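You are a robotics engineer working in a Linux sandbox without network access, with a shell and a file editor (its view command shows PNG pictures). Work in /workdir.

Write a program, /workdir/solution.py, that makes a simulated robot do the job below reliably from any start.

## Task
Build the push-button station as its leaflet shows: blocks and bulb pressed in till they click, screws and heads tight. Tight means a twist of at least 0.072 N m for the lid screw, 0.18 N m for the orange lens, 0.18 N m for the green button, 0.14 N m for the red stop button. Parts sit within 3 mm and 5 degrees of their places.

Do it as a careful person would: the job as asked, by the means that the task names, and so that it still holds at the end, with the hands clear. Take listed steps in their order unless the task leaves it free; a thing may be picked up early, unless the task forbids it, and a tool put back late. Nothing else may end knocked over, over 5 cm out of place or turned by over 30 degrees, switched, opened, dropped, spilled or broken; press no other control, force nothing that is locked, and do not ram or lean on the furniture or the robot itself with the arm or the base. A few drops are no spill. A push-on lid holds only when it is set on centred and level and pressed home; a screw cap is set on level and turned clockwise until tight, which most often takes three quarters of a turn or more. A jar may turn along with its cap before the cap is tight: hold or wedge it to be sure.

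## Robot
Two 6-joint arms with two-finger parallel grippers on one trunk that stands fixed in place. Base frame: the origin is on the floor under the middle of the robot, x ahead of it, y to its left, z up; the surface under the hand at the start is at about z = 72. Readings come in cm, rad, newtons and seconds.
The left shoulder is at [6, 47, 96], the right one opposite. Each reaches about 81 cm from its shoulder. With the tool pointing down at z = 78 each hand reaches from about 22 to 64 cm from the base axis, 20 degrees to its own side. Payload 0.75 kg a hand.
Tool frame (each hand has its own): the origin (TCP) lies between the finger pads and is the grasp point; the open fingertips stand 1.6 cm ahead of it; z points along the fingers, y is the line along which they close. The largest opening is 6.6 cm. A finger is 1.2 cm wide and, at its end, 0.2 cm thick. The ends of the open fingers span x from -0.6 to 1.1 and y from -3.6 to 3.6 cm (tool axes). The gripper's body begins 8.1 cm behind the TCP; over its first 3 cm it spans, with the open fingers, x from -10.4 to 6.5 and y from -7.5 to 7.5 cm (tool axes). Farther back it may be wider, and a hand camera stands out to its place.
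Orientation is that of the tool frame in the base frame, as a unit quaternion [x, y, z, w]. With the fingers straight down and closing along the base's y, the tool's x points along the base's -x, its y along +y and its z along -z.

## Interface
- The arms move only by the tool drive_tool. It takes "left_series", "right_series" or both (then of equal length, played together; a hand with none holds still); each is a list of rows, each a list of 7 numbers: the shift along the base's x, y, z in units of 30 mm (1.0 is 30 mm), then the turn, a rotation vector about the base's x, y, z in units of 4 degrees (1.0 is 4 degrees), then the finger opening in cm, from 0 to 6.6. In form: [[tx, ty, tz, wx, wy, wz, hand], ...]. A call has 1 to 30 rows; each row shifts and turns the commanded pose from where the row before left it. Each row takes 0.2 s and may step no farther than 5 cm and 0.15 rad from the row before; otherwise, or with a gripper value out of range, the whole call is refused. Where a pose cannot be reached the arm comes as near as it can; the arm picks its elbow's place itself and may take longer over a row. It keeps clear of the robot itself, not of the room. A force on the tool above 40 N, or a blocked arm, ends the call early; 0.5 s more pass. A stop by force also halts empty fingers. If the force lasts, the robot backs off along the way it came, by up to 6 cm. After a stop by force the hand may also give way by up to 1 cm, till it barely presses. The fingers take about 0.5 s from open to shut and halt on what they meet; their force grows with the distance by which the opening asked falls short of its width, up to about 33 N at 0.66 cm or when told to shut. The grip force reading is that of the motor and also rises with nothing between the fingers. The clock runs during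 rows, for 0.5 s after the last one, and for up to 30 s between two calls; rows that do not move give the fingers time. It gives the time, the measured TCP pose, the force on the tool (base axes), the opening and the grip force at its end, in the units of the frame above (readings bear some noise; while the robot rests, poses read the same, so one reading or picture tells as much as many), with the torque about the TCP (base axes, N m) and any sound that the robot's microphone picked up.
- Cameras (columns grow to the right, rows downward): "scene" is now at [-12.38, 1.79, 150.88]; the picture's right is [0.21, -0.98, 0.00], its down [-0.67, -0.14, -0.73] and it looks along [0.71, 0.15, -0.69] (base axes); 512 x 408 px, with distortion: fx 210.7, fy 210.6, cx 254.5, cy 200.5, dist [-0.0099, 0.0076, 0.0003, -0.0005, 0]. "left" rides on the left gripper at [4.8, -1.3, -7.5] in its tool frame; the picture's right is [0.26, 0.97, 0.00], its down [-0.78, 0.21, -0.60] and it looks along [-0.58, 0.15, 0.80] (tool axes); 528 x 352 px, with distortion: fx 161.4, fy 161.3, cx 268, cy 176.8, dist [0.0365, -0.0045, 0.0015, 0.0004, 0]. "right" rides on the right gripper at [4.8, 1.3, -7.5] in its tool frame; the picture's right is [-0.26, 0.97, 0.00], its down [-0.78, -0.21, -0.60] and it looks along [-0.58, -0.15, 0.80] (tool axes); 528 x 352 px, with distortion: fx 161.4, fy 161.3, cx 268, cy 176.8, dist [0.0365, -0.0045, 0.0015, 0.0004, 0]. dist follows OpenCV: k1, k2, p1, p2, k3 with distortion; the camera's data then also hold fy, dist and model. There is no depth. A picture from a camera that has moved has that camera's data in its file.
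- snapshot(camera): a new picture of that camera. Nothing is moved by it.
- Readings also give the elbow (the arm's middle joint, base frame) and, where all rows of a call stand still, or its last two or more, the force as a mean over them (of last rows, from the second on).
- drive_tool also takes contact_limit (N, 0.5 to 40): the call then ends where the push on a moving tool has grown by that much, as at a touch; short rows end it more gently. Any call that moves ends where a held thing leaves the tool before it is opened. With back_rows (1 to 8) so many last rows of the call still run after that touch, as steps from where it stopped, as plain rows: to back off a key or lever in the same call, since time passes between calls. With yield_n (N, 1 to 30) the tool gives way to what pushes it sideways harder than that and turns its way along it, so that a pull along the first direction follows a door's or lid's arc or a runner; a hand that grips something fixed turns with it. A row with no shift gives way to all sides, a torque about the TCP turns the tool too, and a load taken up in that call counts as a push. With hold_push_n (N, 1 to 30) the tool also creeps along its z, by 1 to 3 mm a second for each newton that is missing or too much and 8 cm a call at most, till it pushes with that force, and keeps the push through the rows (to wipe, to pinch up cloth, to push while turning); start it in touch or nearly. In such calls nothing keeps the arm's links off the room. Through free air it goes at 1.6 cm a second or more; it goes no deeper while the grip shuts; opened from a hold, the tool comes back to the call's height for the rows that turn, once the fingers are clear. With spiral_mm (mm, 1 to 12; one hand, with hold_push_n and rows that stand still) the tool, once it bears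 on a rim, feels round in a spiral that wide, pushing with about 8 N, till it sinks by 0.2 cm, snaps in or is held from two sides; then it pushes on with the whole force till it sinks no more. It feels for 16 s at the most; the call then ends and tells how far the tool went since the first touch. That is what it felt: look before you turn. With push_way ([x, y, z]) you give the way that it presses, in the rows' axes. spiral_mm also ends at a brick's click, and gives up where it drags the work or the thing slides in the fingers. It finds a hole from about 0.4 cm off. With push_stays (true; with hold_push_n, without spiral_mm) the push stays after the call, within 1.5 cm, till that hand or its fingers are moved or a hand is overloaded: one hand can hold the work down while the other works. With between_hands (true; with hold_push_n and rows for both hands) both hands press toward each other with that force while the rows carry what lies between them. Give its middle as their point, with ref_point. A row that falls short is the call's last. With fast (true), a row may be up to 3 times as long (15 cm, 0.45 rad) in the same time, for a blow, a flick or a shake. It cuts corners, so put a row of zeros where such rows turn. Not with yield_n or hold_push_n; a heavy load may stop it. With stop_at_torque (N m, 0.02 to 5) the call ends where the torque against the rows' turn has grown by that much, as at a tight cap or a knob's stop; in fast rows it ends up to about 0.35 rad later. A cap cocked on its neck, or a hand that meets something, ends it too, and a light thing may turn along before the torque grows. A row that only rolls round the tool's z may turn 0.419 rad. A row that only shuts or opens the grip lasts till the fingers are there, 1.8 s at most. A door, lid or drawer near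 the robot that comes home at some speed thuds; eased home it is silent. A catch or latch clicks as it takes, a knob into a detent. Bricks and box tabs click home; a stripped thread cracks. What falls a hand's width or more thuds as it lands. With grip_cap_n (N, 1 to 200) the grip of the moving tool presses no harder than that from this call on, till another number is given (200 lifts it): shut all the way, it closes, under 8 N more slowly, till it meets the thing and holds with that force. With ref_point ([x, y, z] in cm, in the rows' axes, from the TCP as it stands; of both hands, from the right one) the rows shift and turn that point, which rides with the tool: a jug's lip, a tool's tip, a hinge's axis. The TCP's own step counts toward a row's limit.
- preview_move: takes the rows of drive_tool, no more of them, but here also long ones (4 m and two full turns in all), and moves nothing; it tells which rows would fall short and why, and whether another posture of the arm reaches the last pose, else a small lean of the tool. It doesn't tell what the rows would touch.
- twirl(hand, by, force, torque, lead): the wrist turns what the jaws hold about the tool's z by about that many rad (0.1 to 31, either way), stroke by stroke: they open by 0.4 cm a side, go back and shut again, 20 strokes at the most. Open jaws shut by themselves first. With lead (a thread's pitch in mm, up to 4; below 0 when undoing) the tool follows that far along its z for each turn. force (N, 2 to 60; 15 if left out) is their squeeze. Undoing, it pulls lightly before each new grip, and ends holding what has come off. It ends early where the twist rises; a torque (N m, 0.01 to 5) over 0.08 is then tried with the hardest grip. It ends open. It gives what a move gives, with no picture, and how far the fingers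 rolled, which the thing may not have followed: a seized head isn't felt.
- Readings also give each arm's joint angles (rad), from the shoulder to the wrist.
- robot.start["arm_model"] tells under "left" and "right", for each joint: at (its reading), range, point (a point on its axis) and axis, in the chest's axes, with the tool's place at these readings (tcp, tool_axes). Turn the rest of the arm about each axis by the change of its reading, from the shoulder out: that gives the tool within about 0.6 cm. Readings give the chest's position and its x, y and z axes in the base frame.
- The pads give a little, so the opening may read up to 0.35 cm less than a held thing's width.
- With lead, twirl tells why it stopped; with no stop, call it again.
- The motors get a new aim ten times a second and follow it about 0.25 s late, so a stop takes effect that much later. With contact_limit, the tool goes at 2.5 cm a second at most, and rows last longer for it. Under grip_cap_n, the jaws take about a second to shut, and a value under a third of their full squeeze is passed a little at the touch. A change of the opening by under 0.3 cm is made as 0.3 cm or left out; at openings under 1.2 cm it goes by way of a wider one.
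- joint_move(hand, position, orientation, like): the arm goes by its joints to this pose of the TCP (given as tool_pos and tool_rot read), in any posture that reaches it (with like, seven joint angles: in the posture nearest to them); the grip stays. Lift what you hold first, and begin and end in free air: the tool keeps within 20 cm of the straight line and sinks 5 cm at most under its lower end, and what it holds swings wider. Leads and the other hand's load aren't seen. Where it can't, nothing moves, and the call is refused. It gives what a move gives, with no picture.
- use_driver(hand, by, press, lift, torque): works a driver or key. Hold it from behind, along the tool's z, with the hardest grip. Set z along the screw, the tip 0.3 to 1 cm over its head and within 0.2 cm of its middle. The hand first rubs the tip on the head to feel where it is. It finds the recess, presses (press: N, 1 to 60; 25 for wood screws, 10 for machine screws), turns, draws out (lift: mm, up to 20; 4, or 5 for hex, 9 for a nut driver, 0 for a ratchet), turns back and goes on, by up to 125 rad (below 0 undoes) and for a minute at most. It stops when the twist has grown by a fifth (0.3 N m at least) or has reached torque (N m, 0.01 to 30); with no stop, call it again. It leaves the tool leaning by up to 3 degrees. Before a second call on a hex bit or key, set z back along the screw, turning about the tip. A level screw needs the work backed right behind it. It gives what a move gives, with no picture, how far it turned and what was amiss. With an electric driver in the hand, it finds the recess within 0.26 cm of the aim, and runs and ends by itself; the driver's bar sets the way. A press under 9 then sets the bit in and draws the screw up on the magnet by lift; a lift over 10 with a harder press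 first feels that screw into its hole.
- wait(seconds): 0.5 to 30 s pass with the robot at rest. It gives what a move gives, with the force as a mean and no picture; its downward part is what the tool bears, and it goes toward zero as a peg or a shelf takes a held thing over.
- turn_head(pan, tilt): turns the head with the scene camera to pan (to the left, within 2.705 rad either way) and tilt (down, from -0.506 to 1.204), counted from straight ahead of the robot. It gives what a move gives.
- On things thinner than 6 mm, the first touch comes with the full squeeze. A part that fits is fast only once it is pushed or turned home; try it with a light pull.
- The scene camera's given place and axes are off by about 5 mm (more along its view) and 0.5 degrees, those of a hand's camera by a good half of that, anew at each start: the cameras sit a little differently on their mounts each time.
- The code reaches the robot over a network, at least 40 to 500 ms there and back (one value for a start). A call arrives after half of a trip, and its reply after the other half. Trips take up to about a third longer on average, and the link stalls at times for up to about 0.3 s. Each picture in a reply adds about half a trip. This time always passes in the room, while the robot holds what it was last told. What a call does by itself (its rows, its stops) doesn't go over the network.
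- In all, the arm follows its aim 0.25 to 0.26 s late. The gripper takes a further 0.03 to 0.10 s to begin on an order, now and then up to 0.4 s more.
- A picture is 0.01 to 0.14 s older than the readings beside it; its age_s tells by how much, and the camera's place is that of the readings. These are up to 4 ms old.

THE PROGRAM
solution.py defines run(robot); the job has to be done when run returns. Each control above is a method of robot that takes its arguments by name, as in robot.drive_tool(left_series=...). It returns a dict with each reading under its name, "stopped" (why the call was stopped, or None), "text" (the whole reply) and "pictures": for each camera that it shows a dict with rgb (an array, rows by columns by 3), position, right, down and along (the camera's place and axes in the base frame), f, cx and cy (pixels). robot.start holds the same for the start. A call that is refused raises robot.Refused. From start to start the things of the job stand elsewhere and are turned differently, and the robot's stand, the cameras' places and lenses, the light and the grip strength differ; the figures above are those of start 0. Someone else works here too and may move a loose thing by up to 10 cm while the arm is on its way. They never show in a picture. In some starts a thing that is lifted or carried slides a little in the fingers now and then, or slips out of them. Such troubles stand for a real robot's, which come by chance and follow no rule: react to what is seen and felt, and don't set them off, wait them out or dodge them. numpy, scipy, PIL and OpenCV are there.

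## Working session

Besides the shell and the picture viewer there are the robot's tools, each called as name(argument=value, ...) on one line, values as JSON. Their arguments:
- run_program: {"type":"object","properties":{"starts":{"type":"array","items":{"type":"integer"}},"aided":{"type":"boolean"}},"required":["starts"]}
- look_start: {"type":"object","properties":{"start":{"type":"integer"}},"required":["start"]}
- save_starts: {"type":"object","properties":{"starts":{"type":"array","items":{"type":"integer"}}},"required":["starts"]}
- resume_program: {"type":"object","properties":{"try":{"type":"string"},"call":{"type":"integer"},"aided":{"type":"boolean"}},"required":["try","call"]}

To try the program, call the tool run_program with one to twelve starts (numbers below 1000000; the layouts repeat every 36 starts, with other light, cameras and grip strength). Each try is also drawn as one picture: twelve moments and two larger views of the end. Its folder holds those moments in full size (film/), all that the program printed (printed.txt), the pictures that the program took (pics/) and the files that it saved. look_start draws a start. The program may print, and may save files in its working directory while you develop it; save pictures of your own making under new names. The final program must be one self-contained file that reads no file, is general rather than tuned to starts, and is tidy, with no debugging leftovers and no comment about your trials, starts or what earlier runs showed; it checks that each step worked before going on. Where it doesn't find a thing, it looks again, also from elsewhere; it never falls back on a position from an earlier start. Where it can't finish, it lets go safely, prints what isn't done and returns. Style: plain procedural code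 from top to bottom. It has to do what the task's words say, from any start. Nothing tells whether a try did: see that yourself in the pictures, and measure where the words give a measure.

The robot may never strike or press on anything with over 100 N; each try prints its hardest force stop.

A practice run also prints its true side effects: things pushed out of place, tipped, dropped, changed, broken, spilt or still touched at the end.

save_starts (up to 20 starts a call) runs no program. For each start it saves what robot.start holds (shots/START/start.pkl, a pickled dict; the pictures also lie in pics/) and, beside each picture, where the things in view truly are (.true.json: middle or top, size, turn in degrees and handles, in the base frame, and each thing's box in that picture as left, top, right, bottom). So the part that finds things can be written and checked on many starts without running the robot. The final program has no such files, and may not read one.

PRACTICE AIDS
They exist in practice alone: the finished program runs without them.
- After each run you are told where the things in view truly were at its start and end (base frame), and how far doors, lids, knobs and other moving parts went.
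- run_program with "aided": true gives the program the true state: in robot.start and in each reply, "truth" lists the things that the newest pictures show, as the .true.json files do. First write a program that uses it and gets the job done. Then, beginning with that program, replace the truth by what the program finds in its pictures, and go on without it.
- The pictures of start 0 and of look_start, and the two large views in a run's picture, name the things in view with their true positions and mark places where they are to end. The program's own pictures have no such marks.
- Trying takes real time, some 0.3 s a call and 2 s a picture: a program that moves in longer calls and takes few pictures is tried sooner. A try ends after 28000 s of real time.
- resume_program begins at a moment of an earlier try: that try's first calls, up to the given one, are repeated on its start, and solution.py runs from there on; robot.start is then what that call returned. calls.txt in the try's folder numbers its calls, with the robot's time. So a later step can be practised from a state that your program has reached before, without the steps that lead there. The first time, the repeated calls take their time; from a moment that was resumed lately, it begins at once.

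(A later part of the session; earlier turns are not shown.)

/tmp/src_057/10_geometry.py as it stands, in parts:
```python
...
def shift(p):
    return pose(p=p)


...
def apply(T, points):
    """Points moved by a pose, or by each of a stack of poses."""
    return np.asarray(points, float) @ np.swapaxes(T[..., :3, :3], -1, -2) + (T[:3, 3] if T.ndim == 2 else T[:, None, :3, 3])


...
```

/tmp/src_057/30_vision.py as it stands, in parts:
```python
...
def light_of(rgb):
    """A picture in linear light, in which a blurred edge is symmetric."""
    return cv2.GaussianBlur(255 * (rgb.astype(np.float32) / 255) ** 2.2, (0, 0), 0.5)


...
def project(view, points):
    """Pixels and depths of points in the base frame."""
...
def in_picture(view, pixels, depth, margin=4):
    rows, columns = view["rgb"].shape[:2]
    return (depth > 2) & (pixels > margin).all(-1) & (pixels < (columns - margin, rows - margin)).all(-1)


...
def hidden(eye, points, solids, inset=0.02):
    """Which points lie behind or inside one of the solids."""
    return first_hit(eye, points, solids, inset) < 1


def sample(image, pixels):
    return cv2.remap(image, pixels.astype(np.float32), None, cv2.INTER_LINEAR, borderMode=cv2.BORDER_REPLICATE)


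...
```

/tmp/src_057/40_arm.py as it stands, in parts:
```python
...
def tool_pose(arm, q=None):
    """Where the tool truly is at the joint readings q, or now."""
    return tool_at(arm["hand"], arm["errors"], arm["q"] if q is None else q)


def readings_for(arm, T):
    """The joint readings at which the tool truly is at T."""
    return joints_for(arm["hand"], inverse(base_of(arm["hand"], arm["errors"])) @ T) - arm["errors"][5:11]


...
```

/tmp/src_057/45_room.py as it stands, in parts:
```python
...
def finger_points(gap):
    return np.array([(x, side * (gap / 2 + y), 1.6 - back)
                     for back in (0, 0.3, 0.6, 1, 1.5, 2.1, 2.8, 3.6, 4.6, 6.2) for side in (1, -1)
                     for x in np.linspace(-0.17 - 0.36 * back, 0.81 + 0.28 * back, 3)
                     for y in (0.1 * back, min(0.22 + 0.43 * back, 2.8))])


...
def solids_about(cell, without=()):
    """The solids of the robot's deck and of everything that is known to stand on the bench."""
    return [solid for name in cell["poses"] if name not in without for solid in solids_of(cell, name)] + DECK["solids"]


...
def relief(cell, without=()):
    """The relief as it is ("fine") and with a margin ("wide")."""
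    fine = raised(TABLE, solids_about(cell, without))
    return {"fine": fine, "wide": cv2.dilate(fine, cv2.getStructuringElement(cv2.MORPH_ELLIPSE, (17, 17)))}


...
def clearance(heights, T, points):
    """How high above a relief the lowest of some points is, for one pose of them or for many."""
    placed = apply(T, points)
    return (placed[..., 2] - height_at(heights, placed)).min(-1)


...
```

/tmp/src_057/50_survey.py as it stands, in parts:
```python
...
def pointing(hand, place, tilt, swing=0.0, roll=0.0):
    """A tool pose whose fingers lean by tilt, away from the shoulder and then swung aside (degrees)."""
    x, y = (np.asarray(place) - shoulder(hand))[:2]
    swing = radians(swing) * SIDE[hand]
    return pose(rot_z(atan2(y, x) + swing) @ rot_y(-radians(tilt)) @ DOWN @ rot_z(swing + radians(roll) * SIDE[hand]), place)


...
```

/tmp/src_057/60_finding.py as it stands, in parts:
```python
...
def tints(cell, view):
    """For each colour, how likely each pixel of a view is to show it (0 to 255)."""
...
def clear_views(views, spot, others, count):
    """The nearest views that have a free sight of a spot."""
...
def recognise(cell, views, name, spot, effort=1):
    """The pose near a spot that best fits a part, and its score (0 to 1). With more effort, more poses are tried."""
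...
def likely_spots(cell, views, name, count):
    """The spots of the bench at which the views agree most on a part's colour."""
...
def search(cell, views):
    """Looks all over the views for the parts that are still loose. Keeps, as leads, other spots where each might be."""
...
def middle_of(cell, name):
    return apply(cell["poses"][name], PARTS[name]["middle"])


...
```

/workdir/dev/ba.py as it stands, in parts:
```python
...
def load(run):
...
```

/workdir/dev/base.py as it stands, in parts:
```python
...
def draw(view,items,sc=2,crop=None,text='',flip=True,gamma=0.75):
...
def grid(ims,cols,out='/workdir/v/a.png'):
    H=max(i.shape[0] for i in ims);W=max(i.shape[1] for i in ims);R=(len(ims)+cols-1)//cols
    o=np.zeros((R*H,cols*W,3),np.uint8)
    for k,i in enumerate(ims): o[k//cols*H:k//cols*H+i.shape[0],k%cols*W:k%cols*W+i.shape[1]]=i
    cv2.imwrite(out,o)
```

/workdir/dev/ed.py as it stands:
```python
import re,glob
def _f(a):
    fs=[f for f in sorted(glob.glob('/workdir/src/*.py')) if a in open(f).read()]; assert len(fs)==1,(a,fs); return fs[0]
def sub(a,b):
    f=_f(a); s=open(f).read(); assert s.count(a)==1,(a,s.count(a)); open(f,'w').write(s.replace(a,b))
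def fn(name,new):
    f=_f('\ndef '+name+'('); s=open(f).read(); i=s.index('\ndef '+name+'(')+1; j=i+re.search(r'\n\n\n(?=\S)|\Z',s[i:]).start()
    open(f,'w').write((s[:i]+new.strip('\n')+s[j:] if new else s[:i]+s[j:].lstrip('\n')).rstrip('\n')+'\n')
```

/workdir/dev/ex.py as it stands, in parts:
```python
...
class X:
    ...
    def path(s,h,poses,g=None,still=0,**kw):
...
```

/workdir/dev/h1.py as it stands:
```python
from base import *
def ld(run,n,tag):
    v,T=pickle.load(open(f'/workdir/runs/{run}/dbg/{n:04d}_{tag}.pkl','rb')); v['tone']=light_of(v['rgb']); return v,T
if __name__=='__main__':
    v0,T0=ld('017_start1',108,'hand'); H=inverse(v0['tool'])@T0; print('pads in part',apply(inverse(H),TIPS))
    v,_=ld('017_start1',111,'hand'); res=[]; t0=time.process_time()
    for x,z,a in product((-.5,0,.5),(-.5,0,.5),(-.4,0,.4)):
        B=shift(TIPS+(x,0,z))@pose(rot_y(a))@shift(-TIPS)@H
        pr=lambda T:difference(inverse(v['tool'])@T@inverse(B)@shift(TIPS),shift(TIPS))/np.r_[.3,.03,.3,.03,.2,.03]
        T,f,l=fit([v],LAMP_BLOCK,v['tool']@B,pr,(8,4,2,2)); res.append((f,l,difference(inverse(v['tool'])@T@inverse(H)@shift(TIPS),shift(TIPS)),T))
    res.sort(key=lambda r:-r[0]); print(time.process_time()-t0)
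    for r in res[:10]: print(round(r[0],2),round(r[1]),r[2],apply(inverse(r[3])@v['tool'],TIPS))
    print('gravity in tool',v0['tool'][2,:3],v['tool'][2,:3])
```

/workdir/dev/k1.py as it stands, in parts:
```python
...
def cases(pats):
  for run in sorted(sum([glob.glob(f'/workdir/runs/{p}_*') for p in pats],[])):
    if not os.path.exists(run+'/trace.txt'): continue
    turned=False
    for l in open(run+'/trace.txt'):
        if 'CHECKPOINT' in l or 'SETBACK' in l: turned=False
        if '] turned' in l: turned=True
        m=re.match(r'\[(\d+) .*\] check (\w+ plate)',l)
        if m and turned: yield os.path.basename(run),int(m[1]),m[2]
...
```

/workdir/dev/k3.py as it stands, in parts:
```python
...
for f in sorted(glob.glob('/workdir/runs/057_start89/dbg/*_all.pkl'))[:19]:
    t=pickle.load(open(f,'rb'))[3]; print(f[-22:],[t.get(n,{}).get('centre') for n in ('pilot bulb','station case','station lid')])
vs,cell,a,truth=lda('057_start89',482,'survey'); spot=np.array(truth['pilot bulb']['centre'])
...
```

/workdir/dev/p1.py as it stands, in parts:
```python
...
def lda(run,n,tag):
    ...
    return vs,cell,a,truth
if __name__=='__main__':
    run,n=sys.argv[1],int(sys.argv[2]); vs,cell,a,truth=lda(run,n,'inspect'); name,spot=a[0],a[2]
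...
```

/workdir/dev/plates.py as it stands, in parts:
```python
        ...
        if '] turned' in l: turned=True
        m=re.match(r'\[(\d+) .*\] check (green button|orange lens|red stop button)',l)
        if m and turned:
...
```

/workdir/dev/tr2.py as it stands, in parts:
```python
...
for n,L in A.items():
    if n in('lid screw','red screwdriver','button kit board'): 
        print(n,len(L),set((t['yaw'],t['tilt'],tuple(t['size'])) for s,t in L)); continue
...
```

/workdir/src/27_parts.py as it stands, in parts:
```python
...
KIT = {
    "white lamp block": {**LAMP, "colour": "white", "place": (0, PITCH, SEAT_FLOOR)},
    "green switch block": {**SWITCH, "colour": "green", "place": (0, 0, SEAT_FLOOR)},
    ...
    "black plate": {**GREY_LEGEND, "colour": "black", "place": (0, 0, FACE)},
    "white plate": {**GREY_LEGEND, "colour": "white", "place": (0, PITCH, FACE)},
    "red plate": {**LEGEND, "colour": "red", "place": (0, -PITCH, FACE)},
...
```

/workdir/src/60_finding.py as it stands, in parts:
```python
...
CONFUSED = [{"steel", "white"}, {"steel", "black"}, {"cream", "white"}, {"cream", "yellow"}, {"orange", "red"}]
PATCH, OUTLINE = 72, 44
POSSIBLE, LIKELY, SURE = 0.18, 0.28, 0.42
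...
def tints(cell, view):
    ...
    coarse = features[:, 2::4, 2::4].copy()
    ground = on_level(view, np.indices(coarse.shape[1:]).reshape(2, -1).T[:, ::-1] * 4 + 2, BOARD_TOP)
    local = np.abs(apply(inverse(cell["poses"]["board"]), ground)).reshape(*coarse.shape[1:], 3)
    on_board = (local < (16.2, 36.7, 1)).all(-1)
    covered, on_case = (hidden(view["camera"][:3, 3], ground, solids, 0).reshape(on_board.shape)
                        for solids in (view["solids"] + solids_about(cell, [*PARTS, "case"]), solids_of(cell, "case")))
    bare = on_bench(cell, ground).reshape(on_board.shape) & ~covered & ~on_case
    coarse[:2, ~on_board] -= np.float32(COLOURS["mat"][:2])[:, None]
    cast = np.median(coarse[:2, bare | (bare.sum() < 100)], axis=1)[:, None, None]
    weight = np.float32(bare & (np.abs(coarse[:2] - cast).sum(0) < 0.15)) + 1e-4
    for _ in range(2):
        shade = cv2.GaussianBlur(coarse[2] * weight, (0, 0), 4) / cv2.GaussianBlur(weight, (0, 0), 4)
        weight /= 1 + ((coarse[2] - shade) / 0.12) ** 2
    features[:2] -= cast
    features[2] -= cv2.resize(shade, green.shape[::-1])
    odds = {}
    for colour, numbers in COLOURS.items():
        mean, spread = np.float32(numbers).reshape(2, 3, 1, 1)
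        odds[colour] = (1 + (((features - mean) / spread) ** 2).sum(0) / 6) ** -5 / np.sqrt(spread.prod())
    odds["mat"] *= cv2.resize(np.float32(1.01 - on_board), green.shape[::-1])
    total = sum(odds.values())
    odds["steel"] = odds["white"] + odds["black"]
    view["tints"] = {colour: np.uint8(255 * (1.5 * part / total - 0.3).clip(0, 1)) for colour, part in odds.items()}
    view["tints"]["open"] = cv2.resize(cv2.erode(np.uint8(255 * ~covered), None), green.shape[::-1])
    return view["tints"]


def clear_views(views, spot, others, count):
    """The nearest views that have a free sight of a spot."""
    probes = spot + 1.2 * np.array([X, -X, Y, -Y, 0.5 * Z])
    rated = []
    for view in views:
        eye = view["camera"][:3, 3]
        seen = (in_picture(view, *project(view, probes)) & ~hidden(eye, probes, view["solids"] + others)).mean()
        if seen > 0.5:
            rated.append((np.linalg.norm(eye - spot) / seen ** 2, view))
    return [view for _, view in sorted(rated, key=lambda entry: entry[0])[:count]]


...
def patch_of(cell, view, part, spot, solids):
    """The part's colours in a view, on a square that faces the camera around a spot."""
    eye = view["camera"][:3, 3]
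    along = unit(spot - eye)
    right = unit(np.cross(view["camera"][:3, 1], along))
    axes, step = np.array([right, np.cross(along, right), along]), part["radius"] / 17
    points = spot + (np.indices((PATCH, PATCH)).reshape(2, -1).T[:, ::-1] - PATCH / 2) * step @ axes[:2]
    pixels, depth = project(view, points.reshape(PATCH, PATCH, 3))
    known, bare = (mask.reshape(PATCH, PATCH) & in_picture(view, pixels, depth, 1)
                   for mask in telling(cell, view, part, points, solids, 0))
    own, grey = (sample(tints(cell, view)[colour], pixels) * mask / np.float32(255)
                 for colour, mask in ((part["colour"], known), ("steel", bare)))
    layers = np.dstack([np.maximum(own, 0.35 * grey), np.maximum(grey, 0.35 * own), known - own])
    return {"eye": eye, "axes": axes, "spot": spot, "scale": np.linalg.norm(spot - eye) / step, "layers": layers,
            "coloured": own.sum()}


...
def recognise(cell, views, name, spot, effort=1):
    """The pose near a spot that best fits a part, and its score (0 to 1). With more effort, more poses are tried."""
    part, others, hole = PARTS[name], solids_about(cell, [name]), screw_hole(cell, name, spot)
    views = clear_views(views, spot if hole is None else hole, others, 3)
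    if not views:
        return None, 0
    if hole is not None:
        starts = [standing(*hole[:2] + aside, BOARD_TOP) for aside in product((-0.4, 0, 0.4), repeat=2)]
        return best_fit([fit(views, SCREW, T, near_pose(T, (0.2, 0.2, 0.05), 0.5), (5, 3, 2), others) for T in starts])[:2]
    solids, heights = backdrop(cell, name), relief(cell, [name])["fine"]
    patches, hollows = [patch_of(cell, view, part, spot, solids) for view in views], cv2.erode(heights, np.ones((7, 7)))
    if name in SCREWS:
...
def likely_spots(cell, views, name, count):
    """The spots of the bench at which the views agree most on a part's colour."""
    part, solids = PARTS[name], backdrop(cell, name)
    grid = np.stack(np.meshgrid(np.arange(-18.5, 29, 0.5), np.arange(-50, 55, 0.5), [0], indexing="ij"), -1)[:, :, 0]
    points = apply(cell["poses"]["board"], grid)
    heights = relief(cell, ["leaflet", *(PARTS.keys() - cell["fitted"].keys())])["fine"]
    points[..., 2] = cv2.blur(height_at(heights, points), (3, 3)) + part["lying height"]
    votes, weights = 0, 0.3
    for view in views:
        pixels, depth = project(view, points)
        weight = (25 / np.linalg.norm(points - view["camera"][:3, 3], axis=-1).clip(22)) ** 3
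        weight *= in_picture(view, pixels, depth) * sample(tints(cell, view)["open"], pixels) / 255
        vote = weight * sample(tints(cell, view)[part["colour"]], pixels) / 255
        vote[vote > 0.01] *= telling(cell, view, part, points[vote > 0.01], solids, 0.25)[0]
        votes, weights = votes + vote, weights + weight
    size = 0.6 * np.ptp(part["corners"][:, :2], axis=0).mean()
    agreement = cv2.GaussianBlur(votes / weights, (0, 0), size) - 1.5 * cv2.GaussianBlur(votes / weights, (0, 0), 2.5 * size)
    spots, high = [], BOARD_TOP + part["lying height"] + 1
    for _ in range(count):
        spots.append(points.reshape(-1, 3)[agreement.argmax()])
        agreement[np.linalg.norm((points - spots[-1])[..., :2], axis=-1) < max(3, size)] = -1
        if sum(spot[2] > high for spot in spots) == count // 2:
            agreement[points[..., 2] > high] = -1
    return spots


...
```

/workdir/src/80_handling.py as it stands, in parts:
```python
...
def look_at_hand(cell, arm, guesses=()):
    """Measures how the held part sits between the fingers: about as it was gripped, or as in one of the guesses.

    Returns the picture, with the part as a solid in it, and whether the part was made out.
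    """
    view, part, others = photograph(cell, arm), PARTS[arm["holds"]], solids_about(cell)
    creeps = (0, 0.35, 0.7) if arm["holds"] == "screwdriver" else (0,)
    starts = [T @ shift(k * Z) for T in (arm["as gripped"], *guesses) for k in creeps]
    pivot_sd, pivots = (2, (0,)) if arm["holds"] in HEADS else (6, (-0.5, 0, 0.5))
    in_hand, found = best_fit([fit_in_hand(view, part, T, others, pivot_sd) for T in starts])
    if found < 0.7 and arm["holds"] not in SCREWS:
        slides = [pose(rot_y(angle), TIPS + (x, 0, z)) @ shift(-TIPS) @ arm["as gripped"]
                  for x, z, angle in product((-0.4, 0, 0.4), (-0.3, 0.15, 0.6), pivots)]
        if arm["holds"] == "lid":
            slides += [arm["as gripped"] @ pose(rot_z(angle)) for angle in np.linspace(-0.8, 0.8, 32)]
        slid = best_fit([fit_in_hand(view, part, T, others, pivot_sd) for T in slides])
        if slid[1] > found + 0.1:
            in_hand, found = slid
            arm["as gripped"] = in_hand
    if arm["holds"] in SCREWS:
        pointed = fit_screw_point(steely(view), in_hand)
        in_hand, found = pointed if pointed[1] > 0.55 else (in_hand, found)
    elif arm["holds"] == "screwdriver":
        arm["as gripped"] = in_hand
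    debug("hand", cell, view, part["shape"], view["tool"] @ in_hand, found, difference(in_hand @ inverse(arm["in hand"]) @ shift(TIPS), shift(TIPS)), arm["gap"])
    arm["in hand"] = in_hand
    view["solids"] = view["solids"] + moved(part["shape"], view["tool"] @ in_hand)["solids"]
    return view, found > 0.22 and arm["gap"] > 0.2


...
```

View /workdir/v/a.png

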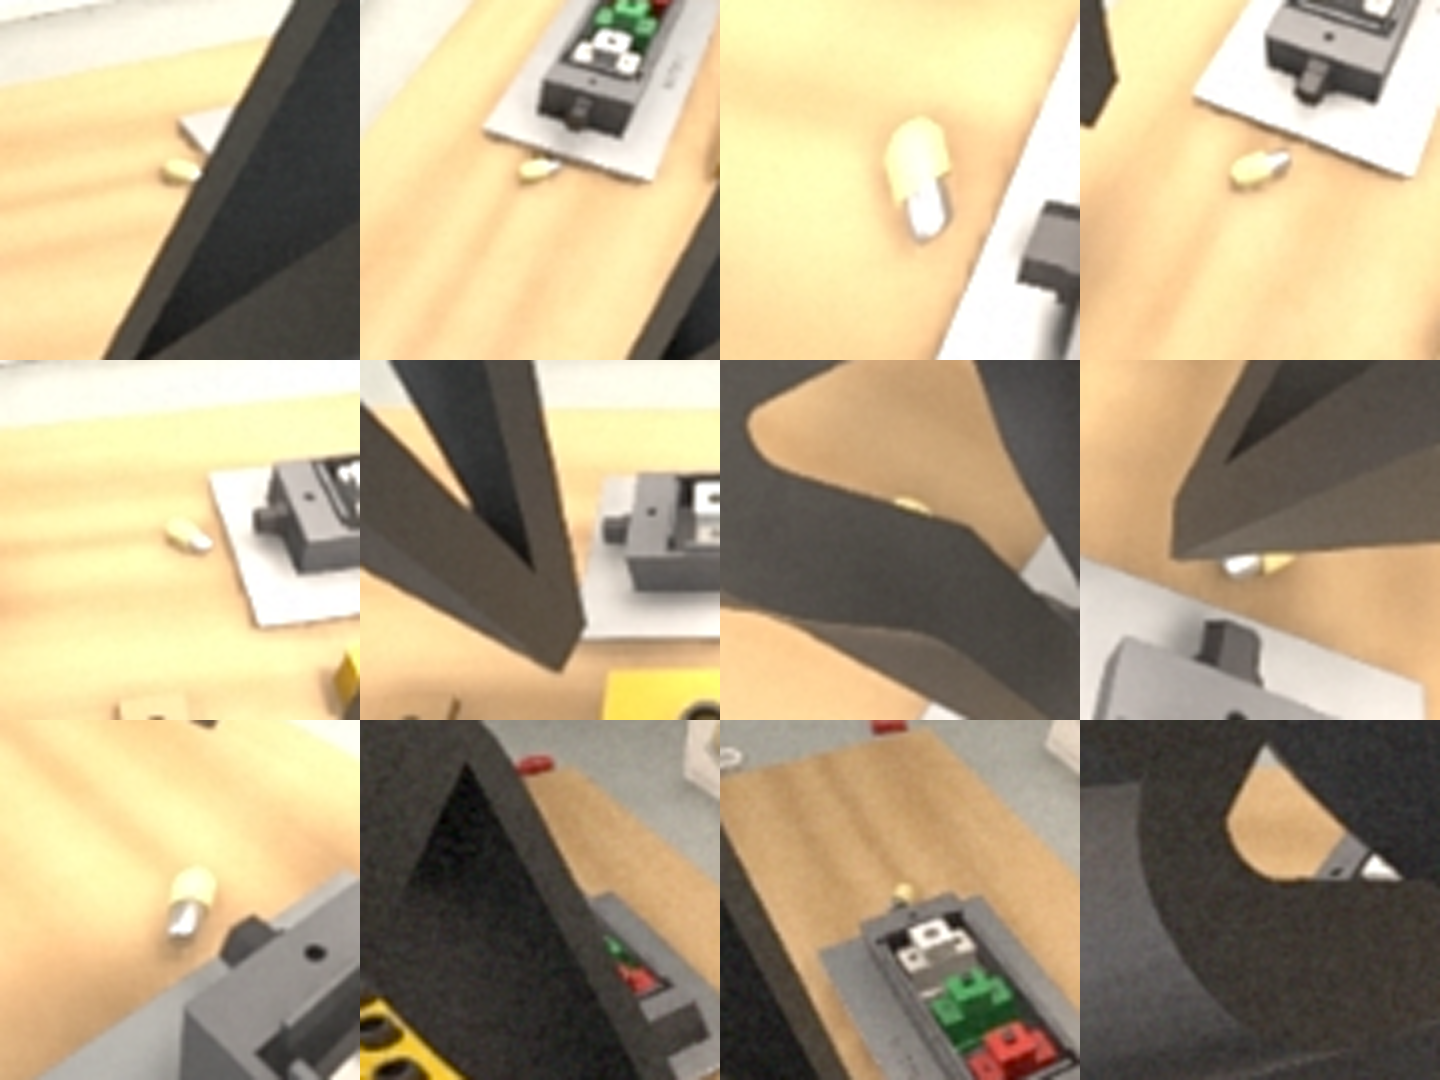

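```bash
cd /workdir/dev; cat > k4.py <<'E'
from p1 import *
out=[]
for d in sorted(glob.glob('/workdir/runs/0[345][0-9]_*')):
    f=sorted(glob.glob(d+'/dbg/00*survey_all.pkl')+glob.glob(d+'/dbg/01*survey_all.pkl'))
    if not f: continue
    vs,cell,a,truth=pickle.load(open(f[0],'rb'))
    if 'board' not in cell['poses']: continue
    pts=apply(cell['poses']['board'],np.array([(x,y,0) for x in range(-15,16,2) for y in range(-35,36,2) if abs(y)>13 or abs(x-4)>7]))
    res={}
    for v in vs:
        px,dp=project(v,pts); ok=in_picture(v,px,dp)&~hidden(v['camera'][:3,3],pts,v['solids'])
        p=px[ok].astype(int); res.setdefault(v.get('hand','scene'),[]).extend(v['rgb'][p[:,1],p[:,0],0])
    out.append((d.split('start')[-1],{k:(int(np.median(x)),round(float(np.mean(np.array(x)>249)),2)) for k,x in res.items()}))
seen=set()
for s,r in out:
    if s in seen: continue
    seen.add(s)
    if max(x[1] for x in r.values())>0.05 or min(x[0] for x in r.values())<110: print(s,r)
print(len(seen))
E
python k4.py; sed -n '/^def viewpoint/,/^def adjust/p' ../src/50_survey.py | head -120
```

```text
12 {'left': (200, 0.07), 'right': (167, 0.0)}
80 {'left': (198, 0.07), 'right': (176, 0.0)}
87 {'left': (155, 0.0), 'right': (215, 0.11)}
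89 {'left': (255, 0.75), 'right': (196, 0.04)}
91 {'left': (254, 0.64), 'right': (160, 0.0)}
74
def viewpoint(cell, arm, spot, ahead, tilt=0.0, swing=0.0, roll=0.0):
    """A tool pose that points at a spot from a distance; it leans or stands back as far as reach and room ask."""
    room, cloud = relief(cell)["wide"], np.vstack([finger_points(6.6), BODY_POINTS])
    for _ in range(60):
        T = pointing(arm["hand"], spot, tilt, swing, roll) @ shift(-ahead * Z)
        q = readings_for(arm, T)
        if q[2] < 0.6 or q[1] > 1.15:
            tilt, swing, ahead = min(tilt + 3, 50), 0.9 * swing, ahead + (tilt == 50)
        elif q[4] < 0.35 or abs(q[3]) > 2.2:
            tilt -= 3
        elif clearance(room, T, cloud) < 1.5:
            ahead += 1
        else:
            break
    return T @ pose(rot_z(SIDE[arm["hand"]] * (q[5] - q[5].clip(-2.9, 2.9))))


def park(cell, arm):
    T = pointing(arm["hand"], (38, 46 * SIDE[arm["hand"]], 100), 10)
    if np.linalg.norm(difference(T, tool_pose(arm))[:3]) > 6:
        travel(cell, arm, T)


def other_arm(cell, arm):
    return next(other for other in cell["arms"].values() if other is not arm)


def make_way(cell, arm):
    park(cell, other_arm(cell, arm))


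def find_case(view):
    """Roughly where a view from the head shows the case's grey base amid the board's wood."""
    xs, ys = np.meshgrid(np.arange(15, 85, 0.5), np.arange(-45, 45, 0.5), indexing="ij")
    ground = sample(view["rgb"].astype(np.float32), project(view, np.stack([xs, ys, 0 * xs + 74.5], -1))[0]) + 8
    warmth = np.log(ground[..., 0] / ground[..., 2])
    wood = np.where(warmth > np.median(warmth[warmth > 0.3]) + 0.35, 0.25, warmth.clip(0.15, 0.5))
    guesses = []
    for yaw in np.radians(np.arange(-30, 31, 10)):
        grid = np.abs(np.stack(np.meshgrid(*[np.arange(-16, 16.1, 0.5)] * 2, indexing="ij"), -1) @ rot_z(yaw)[:2, :2])
        inside, around = (grid < (5.5, 11.5)).all(-1), (grid < (8, 14.5)).all(-1)
        around &= ~inside
        score = cv2.filter2D(wood, -1, (around / around.sum() - inside / inside.sum()).astype(np.float32))
        guesses.append((score.max(), standing(xs.flat[score.argmax()], ys.flat[score.argmax()], BOARD_TOP, yaw)))
    return max(guesses, key=lambda guess: guess[0])[1]


def find_leaflet(view, board):
    """Roughly where a view from the head shows the bright leaflet behind the board."""
    edges = LEAFLET["edges"][::2]
    inward = unit(np.cross(edges[:, 6:9], edges[:, 3:6]))
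    poses = np.array([board @ standing(x, y, TABLE - BOARD_TOP, radians(yaw))
                      for x, y, yaw in product(range(18, 38), range(-26, 27), range(-24, 25, 4))])
    brightness = view["rgb"].min(2).astype(np.float32)
    inside, outside = (sample(brightness, project(view, apply(poses, edges[:, :3] + k * inward))[0]) for k in (0.8, -0.8))
    return poses[(inside - outside).clip(-30, 60).mean(1).argmax()]


def find_station(cell):
    """Rough places of the case, the board and the leaflet, from the head's camera."""
    poses = cell["poses"]
    for tilt in (0.9, 1.05, 0.75):
        take_readings(cell, cell["robot"].turn_head(pan=0.0, tilt=tilt))
        view = view_of(cell["robot"].snapshot(camera="scene")["pictures"]["scene"])
        guesses = [find_case(view)]
        if "case" in poses:
            guesses += [poses["case"] @ standing(x, y, 0, k / 5) for x, y, k in product((-3, 0, 3), (-3, 0, 3), range(-3, 4))]
        case, case_found, _ = best_fit([fit([view], station_shape(cell), T, lying_near(T, 1, 5), (4, 3, 2)) for T in guesses])
        guesses = [case @ shift(-4 * X)]
        guesses += [poses["board"] @ shift((x, y, 0)) for x, y in product((-3, 0, 3), range(-12, 13, 3)) if "board" in poses]
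        board, board_found, _ = best_fit([fit([view], BOARD, T, lying_near(T, 2, 5), (8, 4, 2)) for T in guesses])
        if case_found > 0.3 and board_found > 0.3:
            poses.update(board=levelled(board, BOARD_TOP), leaflet=find_leaflet(view, board))
            move_station(cell, case)
            return
    raise Setback("the case was not found")


def lying_near(T, shift_sd, turn_sd):
    return near_pose(T, (shift_sd, shift_sd, 0.01), (0.05, 0.05, turn_sd))


def survey_poses(cell, arm):
    """Poses from which a hand sees its side of the bench."""
    side, board = SIDE[arm["hand"]], cell["poses"]["board"]
    stops = [(-12, 38, 20, 0, 0, 0), (2, 40, 20, 0, 0, 60), (15, 35, 20, 10, 0, -20), (15, 20, 19, 10, 0, -30),
             (13, 4, 19, 20, 0, -40), (0, 20, 19, 0, 0, 40), (-13, 20, 19, 0, 0, -30), (-13, 2, 19, 0, 0, -50)]
    return [viewpoint(cell, arm, apply(board, (x, y * side, 0)), *rest) for x, y, *rest in stops]


def calibration_poses(cell, arm):
    """Poses from which a hand sees the case, with its wrist bent and rolled in many ways."""
    side, case = SIDE[arm["hand"]], cell["poses"]["case"]
    stops = [(-7, -4, 11, 35, -60, -60), (-7, 8, 9, 0, 0, -150), (3, 7, 10, 35, 70, -70), (5, -4, 10, 40, 0, 0),
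             (-1, 1, 10, 20, 0, 80), (-12, 14, 10, -20, 0, 150)]
    return [viewpoint(cell, arm, apply(case, (x, y * side, 4)), *rest) for x, y, *rest in stops]


def close_poses(cell, arm, spot, without=()):
    """Poses from which a hand sees a spot from near by and from three sides, as free from other things as can be."""
    others, choices = solids_about(cell, without), []
    for turn in (0, 45, -45, 90, -90):
        poses = [viewpoint(cell, arm, spot, 6, tilt, swing - turn, turn - swing) for tilt, swing in ((15, 70), (0, 0), (15, -70))]
        eyes = [(T @ MOUNT[arm["hand"]])[:3, 3] for T in poses]
        choices.append((sum(hidden(eye, spot + np.array([X, -X, Y, -Y]) + 0.6 * Z, others).sum() for eye in eyes), poses))
        if not choices[-1][0]:
            break
    return min(choices, key=lambda choice: choice[0])[1]


def look_from(cell, arm, poses):
    make_way(cell, arm)
    views = []
    for T in poses:
        travel(cell, arm, T, 6.6)
        views.append(photograph(cell, arm))
    return views


def camera_offset(hand, views):
```

```bash
cd /workdir/dev; cat > k5.py <<'E'
from p1 import *
import base
for run,n in [('057_start89',96),('057_start89',482),('057_start89',605),('057_start91',None)]:
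    if n is None: n=int(os.path.basename(sorted(glob.glob(f'/workdir/runs/{run}/dbg/*survey_all.pkl'))[0])[:4])
    vs,cell,a,truth=lda(run,n,'survey'); spot=np.array(truth['pilot bulb']['centre']); print(run,n,spot)
    ims=[]
    for v in clear_views(vs,spot,solids_about(cell,['bulb']),8):
        T,s=recognise(cell,[v],'bulb',spot); px=project(v,spot[None])[0][0].astype(int); t=tints(cell,v)
        print('  ',v.get('hand','scene'),'%.0f'%np.linalg.norm(v['camera'][:3,3]-spot),'%.2f'%s,v['rgb'][px[1],px[0]],v['rgb'][px[1]-12,px[0]-12])
        if n==96 and run.endswith('89'):
            ims+=[draw(v,[],sc=4,crop=(spot,22)),draw({**v,'rgb':np.dstack([t['cream'],t['yellow'],t['steel']])},[],sc=4,crop=(spot,22))]
    if ims: grid(ims,8)
    print(recognise(cell,vs,'bulb',spot)[1],[round(float(np.linalg.norm((s-spot)[:2])),1) for s in likely_spots(cell,vs,'bulb',12)])
E
python k5.py
```

```text
057_start89 96 [46.1  8.6 73.5]
   left 23 0.00 [166 146  93] [56 50 45]
   left 25 0.00 [255 255 182] [191 150 109]
   left 29 0.00 [255 234 157] [255 239 158]
   left 35 0.00 [236 211 139] [235 177 119]
   right 25 0.48 [133 112  71] [116 107 102]
   left 41 0.00 [192 161  96] [255 210 138]
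   right 32 0.36 [203 175 114] [140 112  79]
   right 47 0.26 [184 157 110] [28 27 22]
0 [24.4, 22.2, 27.7, 23.7, 4.1, 22.7, 14.6, 21.9, 20.9, 26.5, 22.4, 24.6]
057_start89 482 [46.1  8.6 73.5]
   left 23 0.00 [255 250 180] [80 62 44]
   left 24 0.00 [255 255 182] [223 181 132]
   left 29 0.00 [245 221 143] [255 210 139]
   left 35 0.00 [192 158  93] [253 207 135]
   right 26 0.48 [130 112  72] [118 109 105]
   left 41 0.00 [197 164  96] [254 209 139]
   right 31 0.45 [223 195 131] [216 166 110]
   right 47 0.29 [158 132  84] [110  96  82]
0 [28.8, 26.4, 4.2, 36.8, 23.2, 24.6, 20.3, 12.0, 20.8, 23.9, 22.2, 14.9]
057_start89 605 [46.1  8.6 73.5]
   left 23 0.00 [251 238 168] [59 50 42]
   left 25 0.00 [253 253 180] [159 125  89]
   left 29 0.00 [255 239 160] [254 214 142]
   left 35 0.00 [218 191 118] [238 180 117]
   right 25 0.47 [116  93  56] [95 90 85]
   left 41 0.00 [234 206 136] [253 226 150]
   right 31 0.46 [188 163 106] [206 156 107]
   right 47 0.38 [145 125  84] [119 107  94]
0 [26.9, 36.7, 28.6, 12.0, 21.6, 20.5, 4.2, 16.1, 22.8, 17.9, 20.5, 22.1]
057_start91 96 [31.   4.1 73.5]
   left 25 0.27 [243 217 132] [255 198 130]
   left 27 0.41 [255 255 209] [252 217 151]
   right 28 0.47 [218 189 114] [103  95  83]
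   left 28 0.39 [255 255 221] [164 155 132]
   left 33 0.25 [252 237 169] [204 201 177]
   right 33 0.26 [164 134  72] [180 135  58]
   left 40 0.34 [255 249 228] [189 186 164]
   left 26 0.30 [249 225 129] [232 181 119]
0.37347159468071817 [0.7, 9.9, 6.4, 45.7, 35.3, 11.2, 6.4, 29.3, 26.8, 33.6, 26.8, 38.8]
```

View /workdir/v/a.png

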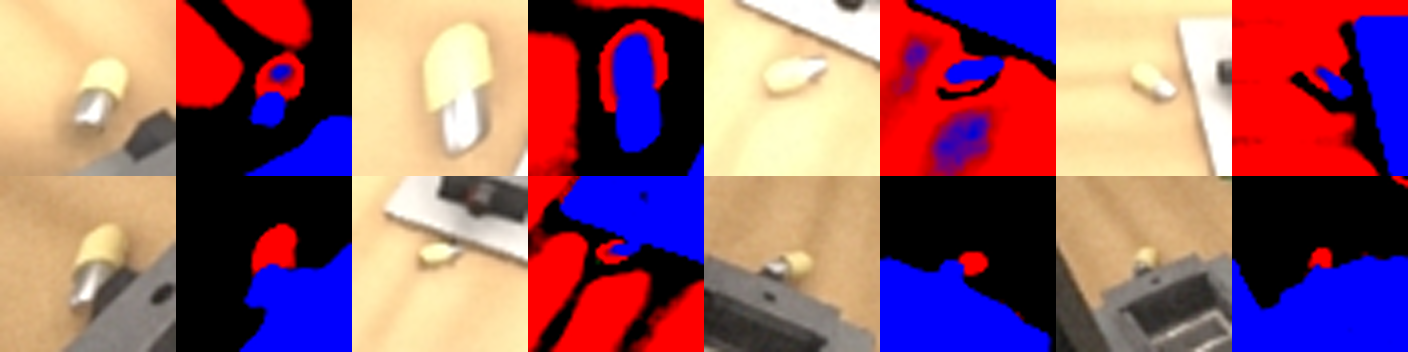

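```bash
cd /workdir/dev; grep -n "clear_views" ../src/*.py; python - <<'E'
from ed import *
sub('''    cast = np.median(coarse[:2, bare | (bare.sum() < 100)], axis=1)[:, None, None]
''','''    sound = bare & (view["rgb"][2::4, 2::4, 0] < BLEACHED)
    cast = np.median(coarse[:2, sound | (sound.sum() < 100)], axis=1)[:, None, None]
''')
sub('''    weight = np.float32(bare & (np.abs(coarse[:2] - cast).sum(0) < 0.15)) + 1e-4
''','''    weight = np.float32(bare & (np.abs(coarse[:2] - cast).sum(0) < np.where(sound, 0.15, 0.3))) + 1e-4
''')
sub("PATCH, OUTLINE = 72, 44","PATCH, OUTLINE, BLEACHED = 72, 44, 250")
sub('''def clear_views(views, spot, others, count):
    """The nearest views that have a free sight of a spot."""''','''def legible(view, part, pixels):
    """Where a view is not too bleached to tell a part from the wood."""
    return (sample(view["rgb"], pixels)[..., 0] < BLEACHED) | (part["colour"] != "cream")


def clear_views(views, part, spot, others, count):
    """The nearest views that have a good sight of a part at a spot."""''')
sub('''        eye = view["camera"][:3, 3]
        seen = (in_picture(view, *project(view, probes)) & ~hidden(eye, probes, view["solids"] + others)).mean()
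        if seen > 0.5:
            rated.append((np.linalg.norm(eye - spot) / seen ** 2, view))''','''        eye, (pixels, depth) = view["camera"][:3, 3], project(view, probes)
        seen = (in_picture(view, pixels, depth) & ~hidden(eye, probes, view["solids"] + others)).mean()
        if seen > 0.5:
            rated.append((np.linalg.norm(eye - spot) / seen ** 2 / (1 + legible(view, part, pixels[None]).mean()), view))''')
sub('''& in_picture(view, pixels, depth, 1)
''','''& in_picture(view, pixels, depth, 1) & legible(view, part, pixels)
''')
sub("clear_views(views, spot if hole","clear_views(views, part, spot if hole")
sub('''weight *= in_picture(view, pixels, depth) * sample(''','''weight *= in_picture(view, pixels, depth) * legible(view, part, pixels) * sample(''')
E
sed -i "s/clear_views(vs,spot/clear_views(vs,PARTS['bulb'],spot/" k5.py; python k5.py
```

```text
../src/60_finding.py:53:def clear_views(views, spot, others, count):
../src/60_finding.py:194:    views = clear_views(views, spot if hole is None else hole, others, 3)
057_start89 96 [46.1  8.6 73.5]
   left 25 0.44 [255 255 182] [191 150 109]
   left 23 0.38 [166 146  93] [56 50 45]
   right 25 0.44 [133 112  71] [116 107 102]
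   left 29 0.21 [255 234 157] [255 239 158]
   right 32 0.46 [203 175 114] [140 112  79]
   left 41 0.30 [192 161  96] [255 210 138]
   left 35 0.33 [236 211 139] [235 177 119]
   right 47 0.25 [184 157 110] [28 27 22]
0.45088185690996 [0.8, 10.5, 10.6, 24.4, 17.0, 4.2, 16.4, 34.5, 16.1, 20.9, 22.6, 24.6]
057_start89 482 [46.1  8.6 73.5]
   left 23 0.34 [255 250 180] [80 62 44]
   right 26 0.42 [130 112  72] [118 109 105]
   left 24 0.32 [255 255 182] [223 181 132]
   left 29 0.30 [245 221 143] [255 210 139]
   right 31 0.42 [223 195 131] [216 166 110]
   left 41 0.33 [197 164  96] [254 209 139]
   left 35 0.25 [192 158  93] [253 207 135]
   right 47 0.28 [158 132  84] [110  96  82]
0.3845844017544452 [0.8, 4.2, 11.2, 15.3, 34.0, 24.4, 21.3, 21.5, 24.6, 21.3, 21.6, 23.0]
057_start89 605 [46.1  8.6 73.5]
   left 25 0.43 [253 253 180] [159 125  89]
   left 23 0.33 [251 238 168] [59 50 42]
   right 25 0.47 [116  93  56] [95 90 85]
   left 29 0.31 [255 239 160] [254 214 142]
   right 31 0.44 [188 163 106] [206 156 107]
   left 35 0.29 [218 191 118] [238 180 117]
   left 41 0.25 [234 206 136] [253 226 150]
   right 47 0.36 [145 125  84] [119 107  94]
0.4464095338944125 [0.8, 34.0, 4.2, 20.9, 21.2, 16.7, 14.9, 28.8, 23.3, 19.0, 23.2, 12.1]
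057_start91 96 [31.   4.1 73.5]
   right 28 0.47 [218 189 114] [103  95  83]
   left 25 0.23 [243 217 132] [255 198 130]
   right 33 0.26 [164 134  72] [180 135  58]
   left 27 0.51 [255 255 209] [252 217 151]
   left 28 0.25 [255 255 221] [164 155 132]
   left 33 0.18 [252 237 169] [204 201 177]
   left 40 0.29 [255 249 228] [189 186 164]
   left 26 0.26 [249 225 129] [232 181 119]
0.3285861583087252 [0.7, 33.6, 45.7, 7.3, 32.0, 37.4, 34.2, 11.0, 35.2, 18.4, 14.1, 30.9]
```

```bash
cd /workdir/dev; cat > k6.py <<'E'
from p1 import *
TN={'bulb':'pilot bulb','lid':'station lid','screwdriver':'red screwdriver',**{p:p.replace(' ',' legend ') for p in PLATES}}
def wood(vs,cell,hand):
    pts=apply(cell['poses']['board'],np.array([(x,y,0) for x in range(-15,16,2) for y in range(-35,36,2) if abs(y)>13 or abs(x-4)>7])); r=[]
    for v in vs:
        if v.get('hand')!=hand: continue
        px,dp=project(v,pts); ok=in_picture(v,px,dp)&~hidden(v['camera'][:3,3],pts,v['solids']); p=px[ok].astype(int); r.extend(v['rgb'][p[:,1],p[:,0],1])
    return np.median(r)
def expose(vs,g):
    for v in vs: v['rgb']=np.uint8((v['rgb']*g[v['hand']]).clip(0,255)); v['tone']=light_of(v['rgb']); v.pop('tints',None)
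if __name__=='__main__':
  for d in sorted(sum([glob.glob(f'/workdir/runs/{p}') for p in sys.argv[2:]],[])):
    run=os.path.basename(d); n=int(os.path.basename(sorted(glob.glob(f'{d}/dbg/*survey_all.pkl'))[0])[:4])
    vs,cell,a,truth=lda(run,n,'survey'); w={h:wood(vs,cell,h) for h in SIDE}; lvl=float(sys.argv[1])
    g={h:(lvl/w[h] if lvl else 1.0) for h in SIDE}; expose(vs,g); search(cell,vs); bad=[]
    for name in PARTS:
        if name in SCREWS: 
            if name not in cell['poses']: bad.append(name)
            continue
        t=np.array(truth[TN.get(name,name)]['centre'])
        if name not in cell['poses'] or np.linalg.norm((middle_of(cell,name)-t)[:2])>1.5: bad.append((name,any(np.linalg.norm((s-t)[:2])<1.5 for s in cell['leads'][name])))
    sc=[]
    for f in sorted(glob.glob(f'{d}/dbg/*inspect_all.pkl')):
        vs,cell,a,truth=lda(run,int(os.path.basename(f)[:4]),'inspect')
        if a[1]>0.25 and a[0] in ('bulb','white plate','white lamp block','orange lens','lid'):
            expose(vs,g); sc.append('%s %.2f>%.2f'%(a[0][-5:],a[1],recognise(cell,vs,a[0],a[2])[1]))
    print(run,[int(x) for x in w.values()],bad,*sc,flush=True)
E
(python k6.py 215 '057_start8[4-9]' > /tmp/o1.txt 2>&1 & python k6.py 215 '057_start9*' > /tmp/o2.txt 2>&1; wait); cat /tmp/o1.txt /tmp/o2.txt
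```

```text
057_start84 [133, 120] [('orange lens', True)] block 0.69>0.71 block 0.65>0.67
057_start85 [122, 125] [] block 0.63>0.61 bulb 0.51>0.51 lid 0.73>0.54 lid 0.72>0.47
057_start86 [124, 114] [('orange lens', True)] block 0.55>0.57 block 0.65>0.66 bulb 0.49>0.45 lid 0.76>0.65 plate 0.61>0.52 plate 0.71>0.71  lens 0.67>0.59
057_start87 [120, 160] [] block 0.73>0.75 block 0.56>0.58 bulb 0.51>0.49 bulb 0.55>0.54 lid 0.79>0.65  lens 0.67>0.55 plate 0.74>0.70 plate 0.71>0.72  lens 0.69>0.61
057_start88 [119, 135] [('lid', False)] block 0.48>0.50 block 0.62>0.62 bulb 0.53>0.50 lid 0.72>0.39  lens 0.47>0.45 plate 0.63>0.40  lens 0.53>0.43
057_start89 [218, 146] [('bulb', False), ('lid', False)] block 0.45>0.47 block 0.66>0.66
057_start90 [129, 135] [('lid', False)] block 0.64>0.65 block 0.72>0.69 bulb 0.33>0.31 bulb 0.45>0.42 lid 0.73>0.51  lens 0.61>0.50  lens 0.62>0.50 plate 0.67>0.59  lens 0.59>0.44
057_start91 [205, 120] [] block 0.72>0.72 block 0.67>0.67 bulb 0.45>0.53 bulb 0.40>0.45 lid 0.73>0.58  lens 0.54>0.51 plate 0.52>0.47 plate 0.73>0.73  lens 0.73>0.68
057_start92 [119, 118] [] block 0.62>0.65 block 0.76>0.75 bulb 0.49>0.46 bulb 0.52>0.51 lid 0.81>0.72  lens 0.67>0.61 plate 0.62>0.50  lens 0.72>0.63
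057_start93 [131, 130] [] block 0.76>0.75 block 0.72>0.73 bulb 0.56>0.55 lid 0.77>0.65 plate 0.60>0.55  lens 0.59>0.46
057_start94 [130, 136] [] block 0.78>0.72 block 0.71>0.72 bulb 0.50>0.50 lid 0.75>0.64 plate 0.58>0.50 plate 0.72>0.72  lens 0.66>0.60
057_start95 [123, 108] [] block 0.59>0.59 bulb 0.41>0.41 bulb 0.49>0.47 lid 0.76>0.61 plate 0.70>0.65  lens 0.67>0.61
```

```bash
cd /workdir; dev/t.sh 057_start84 "CHECKPOINT|inspect|SETBACK|survey|FAIL|PLAN|drag|NOTE" 190 | sed -n 1,24p; sed -n '/^def pointing/,/^def viewpoint/p' src/50_survey.py; grep -n "JOINT_LOW" src/10*.py; sed -n '/^def joints_for/,$p' src/10_geometry.py
```

```text
[0 0s] CHECKPOINT fit the white lamp block cpu 0 real 0
[96 143s] survey .779
[105 166s] inspect white lamp block .693 [44.73 8.071 73.732]
[105 166s] PLAN white lamp block left False 3.78 [-.004 -.002 -1.] [-. . -1.]
[135 208s] inspect white lamp block .649 [39.138 6.758 73.726]
[135 208s] PLAN white lamp block right True 1.78 [.642 -. -.767] [.003 .766 -.643]
[179 275s] ['heard: snap']
[192 294s] CHECKPOINT fit the green switch block cpu 20 real 292
[203 316s] inspect green switch block 0 [70.498 21.848 73.131]
[295 452s] survey .76
[304 478s] inspect green switch block .641 [78.207 22.31 72.858]
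[306 485s] ['left hand out of reach, approached as far as the arm can: row 11 (row 11: joint 2 at its end (1 is at the shoulder); short by .3 cm and .035 rad)']
[306 485s] SETBACK the left arm stopped: out of reach
[317 505s] inspect green switch block .625 [78.301 22.337 72.827]
[319 513s] ['left hand out of reach, approached as far as the arm can: row 11 (row 11: joint 2 at its end (1 is at the shoulder); short by .5 cm and .07 rad)']
[319 513s] SETBACK the left arm stopped: out of reach
[413 651s] survey .769
[422 677s] inspect green switch block .687 [78.248 22.297 72.874]
[424 684s] ['left hand out of reach, approached as far as the arm can: row 11 (row 11: joint 2 at its end (1 is at the shoulder); short by .4 cm and .035 rad)']
[424 684s] SETBACK the left arm stopped: out of reach
[518 824s] survey .762
[527 848s] inspect green switch block .651 [78.218 22.293 72.882]
[529 855s] ['left hand out of reach, approached as far as the arm can: row 11 (row 11: joint 2 at its end (1 is at the shoulder); short by .4 cm and .035 rad)']
[529 855s] SETBACK the left arm stopped: out of reach
def pointing(hand, place, tilt, swing=0.0, roll=0.0):
    """A tool pose whose fingers lean by tilt, away from the shoulder and then swung aside (degrees)."""
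    x, y = (np.asarray(place) - shoulder(hand))[:2]
    swing = radians(swing) * SIDE[hand]
    return pose(rot_z(atan2(y, x) + swing) @ rot_y(-radians(tilt)) @ DOWN @ rot_z(swing + radians(roll) * SIDE[hand]), place)


def viewpoint(cell, arm, spot, ahead, tilt=0.0, swing=0.0, roll=0.0):
7:JOINT_LOW = np.array([-3.054, -1.815, 0.035, -3.054, -1.832, -3.054])
def joints_for(hand, T):
    """Joint angles (elbow up, wrist bent down) for one or many tool poses; beyond reach the arm is straight."""
    way, upper, bend = -SIDE[hand], hypot(UPPER_ARM[0], UPPER_ARM[2]), atan2(UPPER_ARM[0], UPPER_ARM[2])
    x, y, z = np.moveaxis(T[..., :3, 3] - HAND * T[..., :3, 2] - shoulder(hand), -1, 0)
    fold = np.arccos(np.clip((x * x + y * y + z * z - upper ** 2 - FOREARM ** 2) / (2 * upper * FOREARM), -1, 1))
    heading = np.arctan2(y, x)
    lean = np.arctan2(np.hypot(x, y), z) - np.arctan2(FOREARM * np.sin(fold), upper + FOREARM * np.cos(fold))
    cos_h, sin_h, cos_p, sin_p = (f(a)[..., None] for a in (heading, lean + fold) for f in (np.cos, np.sin))
    outward = cos_h * T[..., 0, :3] + sin_h * T[..., 1, :3]
    under = cos_p * outward - sin_p * T[..., 2, :3]
    aside = cos_h * T[..., 1, :3] - sin_h * T[..., 0, :3]
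    along = sin_p * outward + cos_p * T[..., 2, :3]
    return np.stack([way * heading, lean - bend, fold + bend, way * np.arctan2(aside[..., 2], under[..., 2]),
                     np.arccos(along[..., 2].clip(-1, 1)), way * np.arctan2(along[..., 1], -along[..., 0])], axis=-1)
```

```bash
cd /workdir/dev; python - <<'E'
from ed import *
sub('''        odds[colour] = (1 + (((features - mean) / spread) ** 2).sum(0) / 6) ** -5 / np.sqrt(spread.prod())
''','''        off = (features - mean) / spread
        off[0, (view["rgb"][..., 0] >= BLEACHED) & (off[0] < 0)] = 0
        odds[colour] = (1 + (off ** 2).sum(0) / 6) ** -5 / np.sqrt(spread.prod())
''')
E
(python k6.py 215 '057_start8[4-9]' '057_start9[01]' > /tmp/o1.txt 2>&1 &) ; sed -n 1,12p ../src/10_geometry.py; cat > k7.py <<'E'
from p1 import *
vs,cell,a,truth=lda('057_start84',304,'inspect'); name=a[0]; T,s=recognise(cell,vs,name,a[2]); cell['poses'][name]=T; print(T,truth[name],cell['poses']['board'][:3,3],cell['poses']['leaflet'])
arm=cell['arms']['left']; room=relief(cell,[name]); m=middle_of(cell,name)
for tilt in range(45,85,5):
  for roll in (0,180):
    P=pointing('left',m+(0,0,0.9),tilt,0,roll)@shift(-TIPS); q=readings_for(arm,P)
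    print(tilt,roll,q,np.linalg.norm(tool_pose(arm,q)[:3,3]-P[:3,3]).round(2),[clearance(room['fine'],P,p).round(1) for p in (BODY_POINTS,RAIL_AND_CAMERAS,finger_points(0))])
grid([draw(v,[(PARTS[name]['shape'],T)],sc=1) for v in vs],3)
E
python k7.py
```

```text
# ---------------------------------------------------------------- poses and arm geometry

X, Y, Z = np.eye(3)
DOWN = np.diag([-1.0, 1.0, -1.0])
SIDE = {"left": 1.0, "right": -1.0}
UPPER_ARM, FOREARM, HAND = np.array([5.955, 0.0, 30.0]), 30.0, 19.975
JOINT_LOW = np.array([-3.054, -1.815, 0.035, -3.054, -1.832, -3.054])
JOINT_HIGH = np.array([3.054, 1.2217, 3.106, 3.054, 2.199, 3.054])


def unit(v):
    return np.asarray(v, float) / (np.linalg.norm(v, axis=-1, keepdims=True) + 1e-12)
[[-0.981 -0.     0.192 77.938]
 [ 0.192  0.     0.981 20.482]
 [-0.     1.     0.    72.827]
 [ 0.     0.     0.     1.   ]] {'name': 'green switch block', 'centre': [78.1, 22.5, 72.9], 'size': [1.8, 3.8, 3.8], 'yaw': -100.0, 'tilt': 90, 'foot_top_z': [72.0, 73.8]} [51.455 -5.167 72.9  ] [[  0.988  -0.152   0.001  75.935]
 [  0.152   0.988  -0.001 -18.48 ]
 [ -0.001   0.001   1.     72.001]
 [  0.      0.      0.      1.   ]]
45 0 [ 0.328  1.481  0.202 -0.003  0.675 -0.048] 1.03 [np.float64(1.6), np.float64(3.0), np.float64(1.4)]
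45 180 [ 0.328  1.489  0.202 -0.003  0.667  3.093] 0.63 [np.float64(0.1), np.float64(-0.4), np.float64(1.4)]
50 0 [ 0.328  1.452  0.31  -0.003  0.508 -0.049] 0.0 [np.float64(0.6), np.float64(2.0), np.float64(1.4)]
50 180 [ 0.328  1.397  0.44  -0.002  0.434  3.092] 0.0 [np.float64(-1.1), np.float64(-1.6), np.float64(1.4)]
55 0 [ 0.328  1.351  0.57  -0.001  0.263 -0.05 ] 0.0 [np.float64(-0.4), np.float64(1.1), np.float64(1.3)]
55 180 [ 0.328  1.338  0.617 -0.001  0.229  3.091] 0.0 [np.float64(-2.4), np.float64(-2.8), np.float64(1.3)]
60 0 [ 0.328  1.323  0.686  0.005  0.088 -0.057] 0.0 [np.float64(-1.4), np.float64(0.1), np.float64(1.3)]
60 180 [0.328 1.32  0.713 0.009 0.063 3.081] 0.0 [np.float64(-3.6), np.float64(-4.0), np.float64(1.3)]
65 0 [ 0.328  1.32   0.755  3.125  0.067 -3.176] 0.0 [np.float64(-2.4), np.float64(-0.9), np.float64(1.3)]
65 180 [ 0.328  1.323  0.77   3.127  0.085 -0.037] 0.0 [np.float64(-4.8), np.float64(-5.2), np.float64(1.3)]
70 0 [ 0.328  1.333  0.792  3.133  0.204 -3.185] 0.0 [np.float64(-3.4), np.float64(-1.8), np.float64(1.3)]
70 180 [ 0.328  1.341  0.798  3.134  0.219 -0.043] 0.0 [np.float64(-7.7), np.float64(-6.3), np.float64(1.3)]
75 0 [ 0.328  1.361  0.802  3.135  0.329 -3.186] 0.0 [np.float64(-4.4), np.float64(-2.8), np.float64(1.2)]
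75 180 [ 0.328  1.373  0.8    3.135  0.339 -0.045] 0.0 [np.float64(-8.7), np.float64(-7.3), np.float64(0.7)]
80 0 [ 0.328  1.4    0.787  3.136  0.441 -3.187] 0.0 [np.float64(-3.6), np.float64(-3.7), np.float64(0.6)]
80 180 [ 0.328  1.417  0.776  3.136  0.447 -0.045] 0.0 [np.float64(-9.8), np.float64(-8.3), np.float64(0.1)]
```

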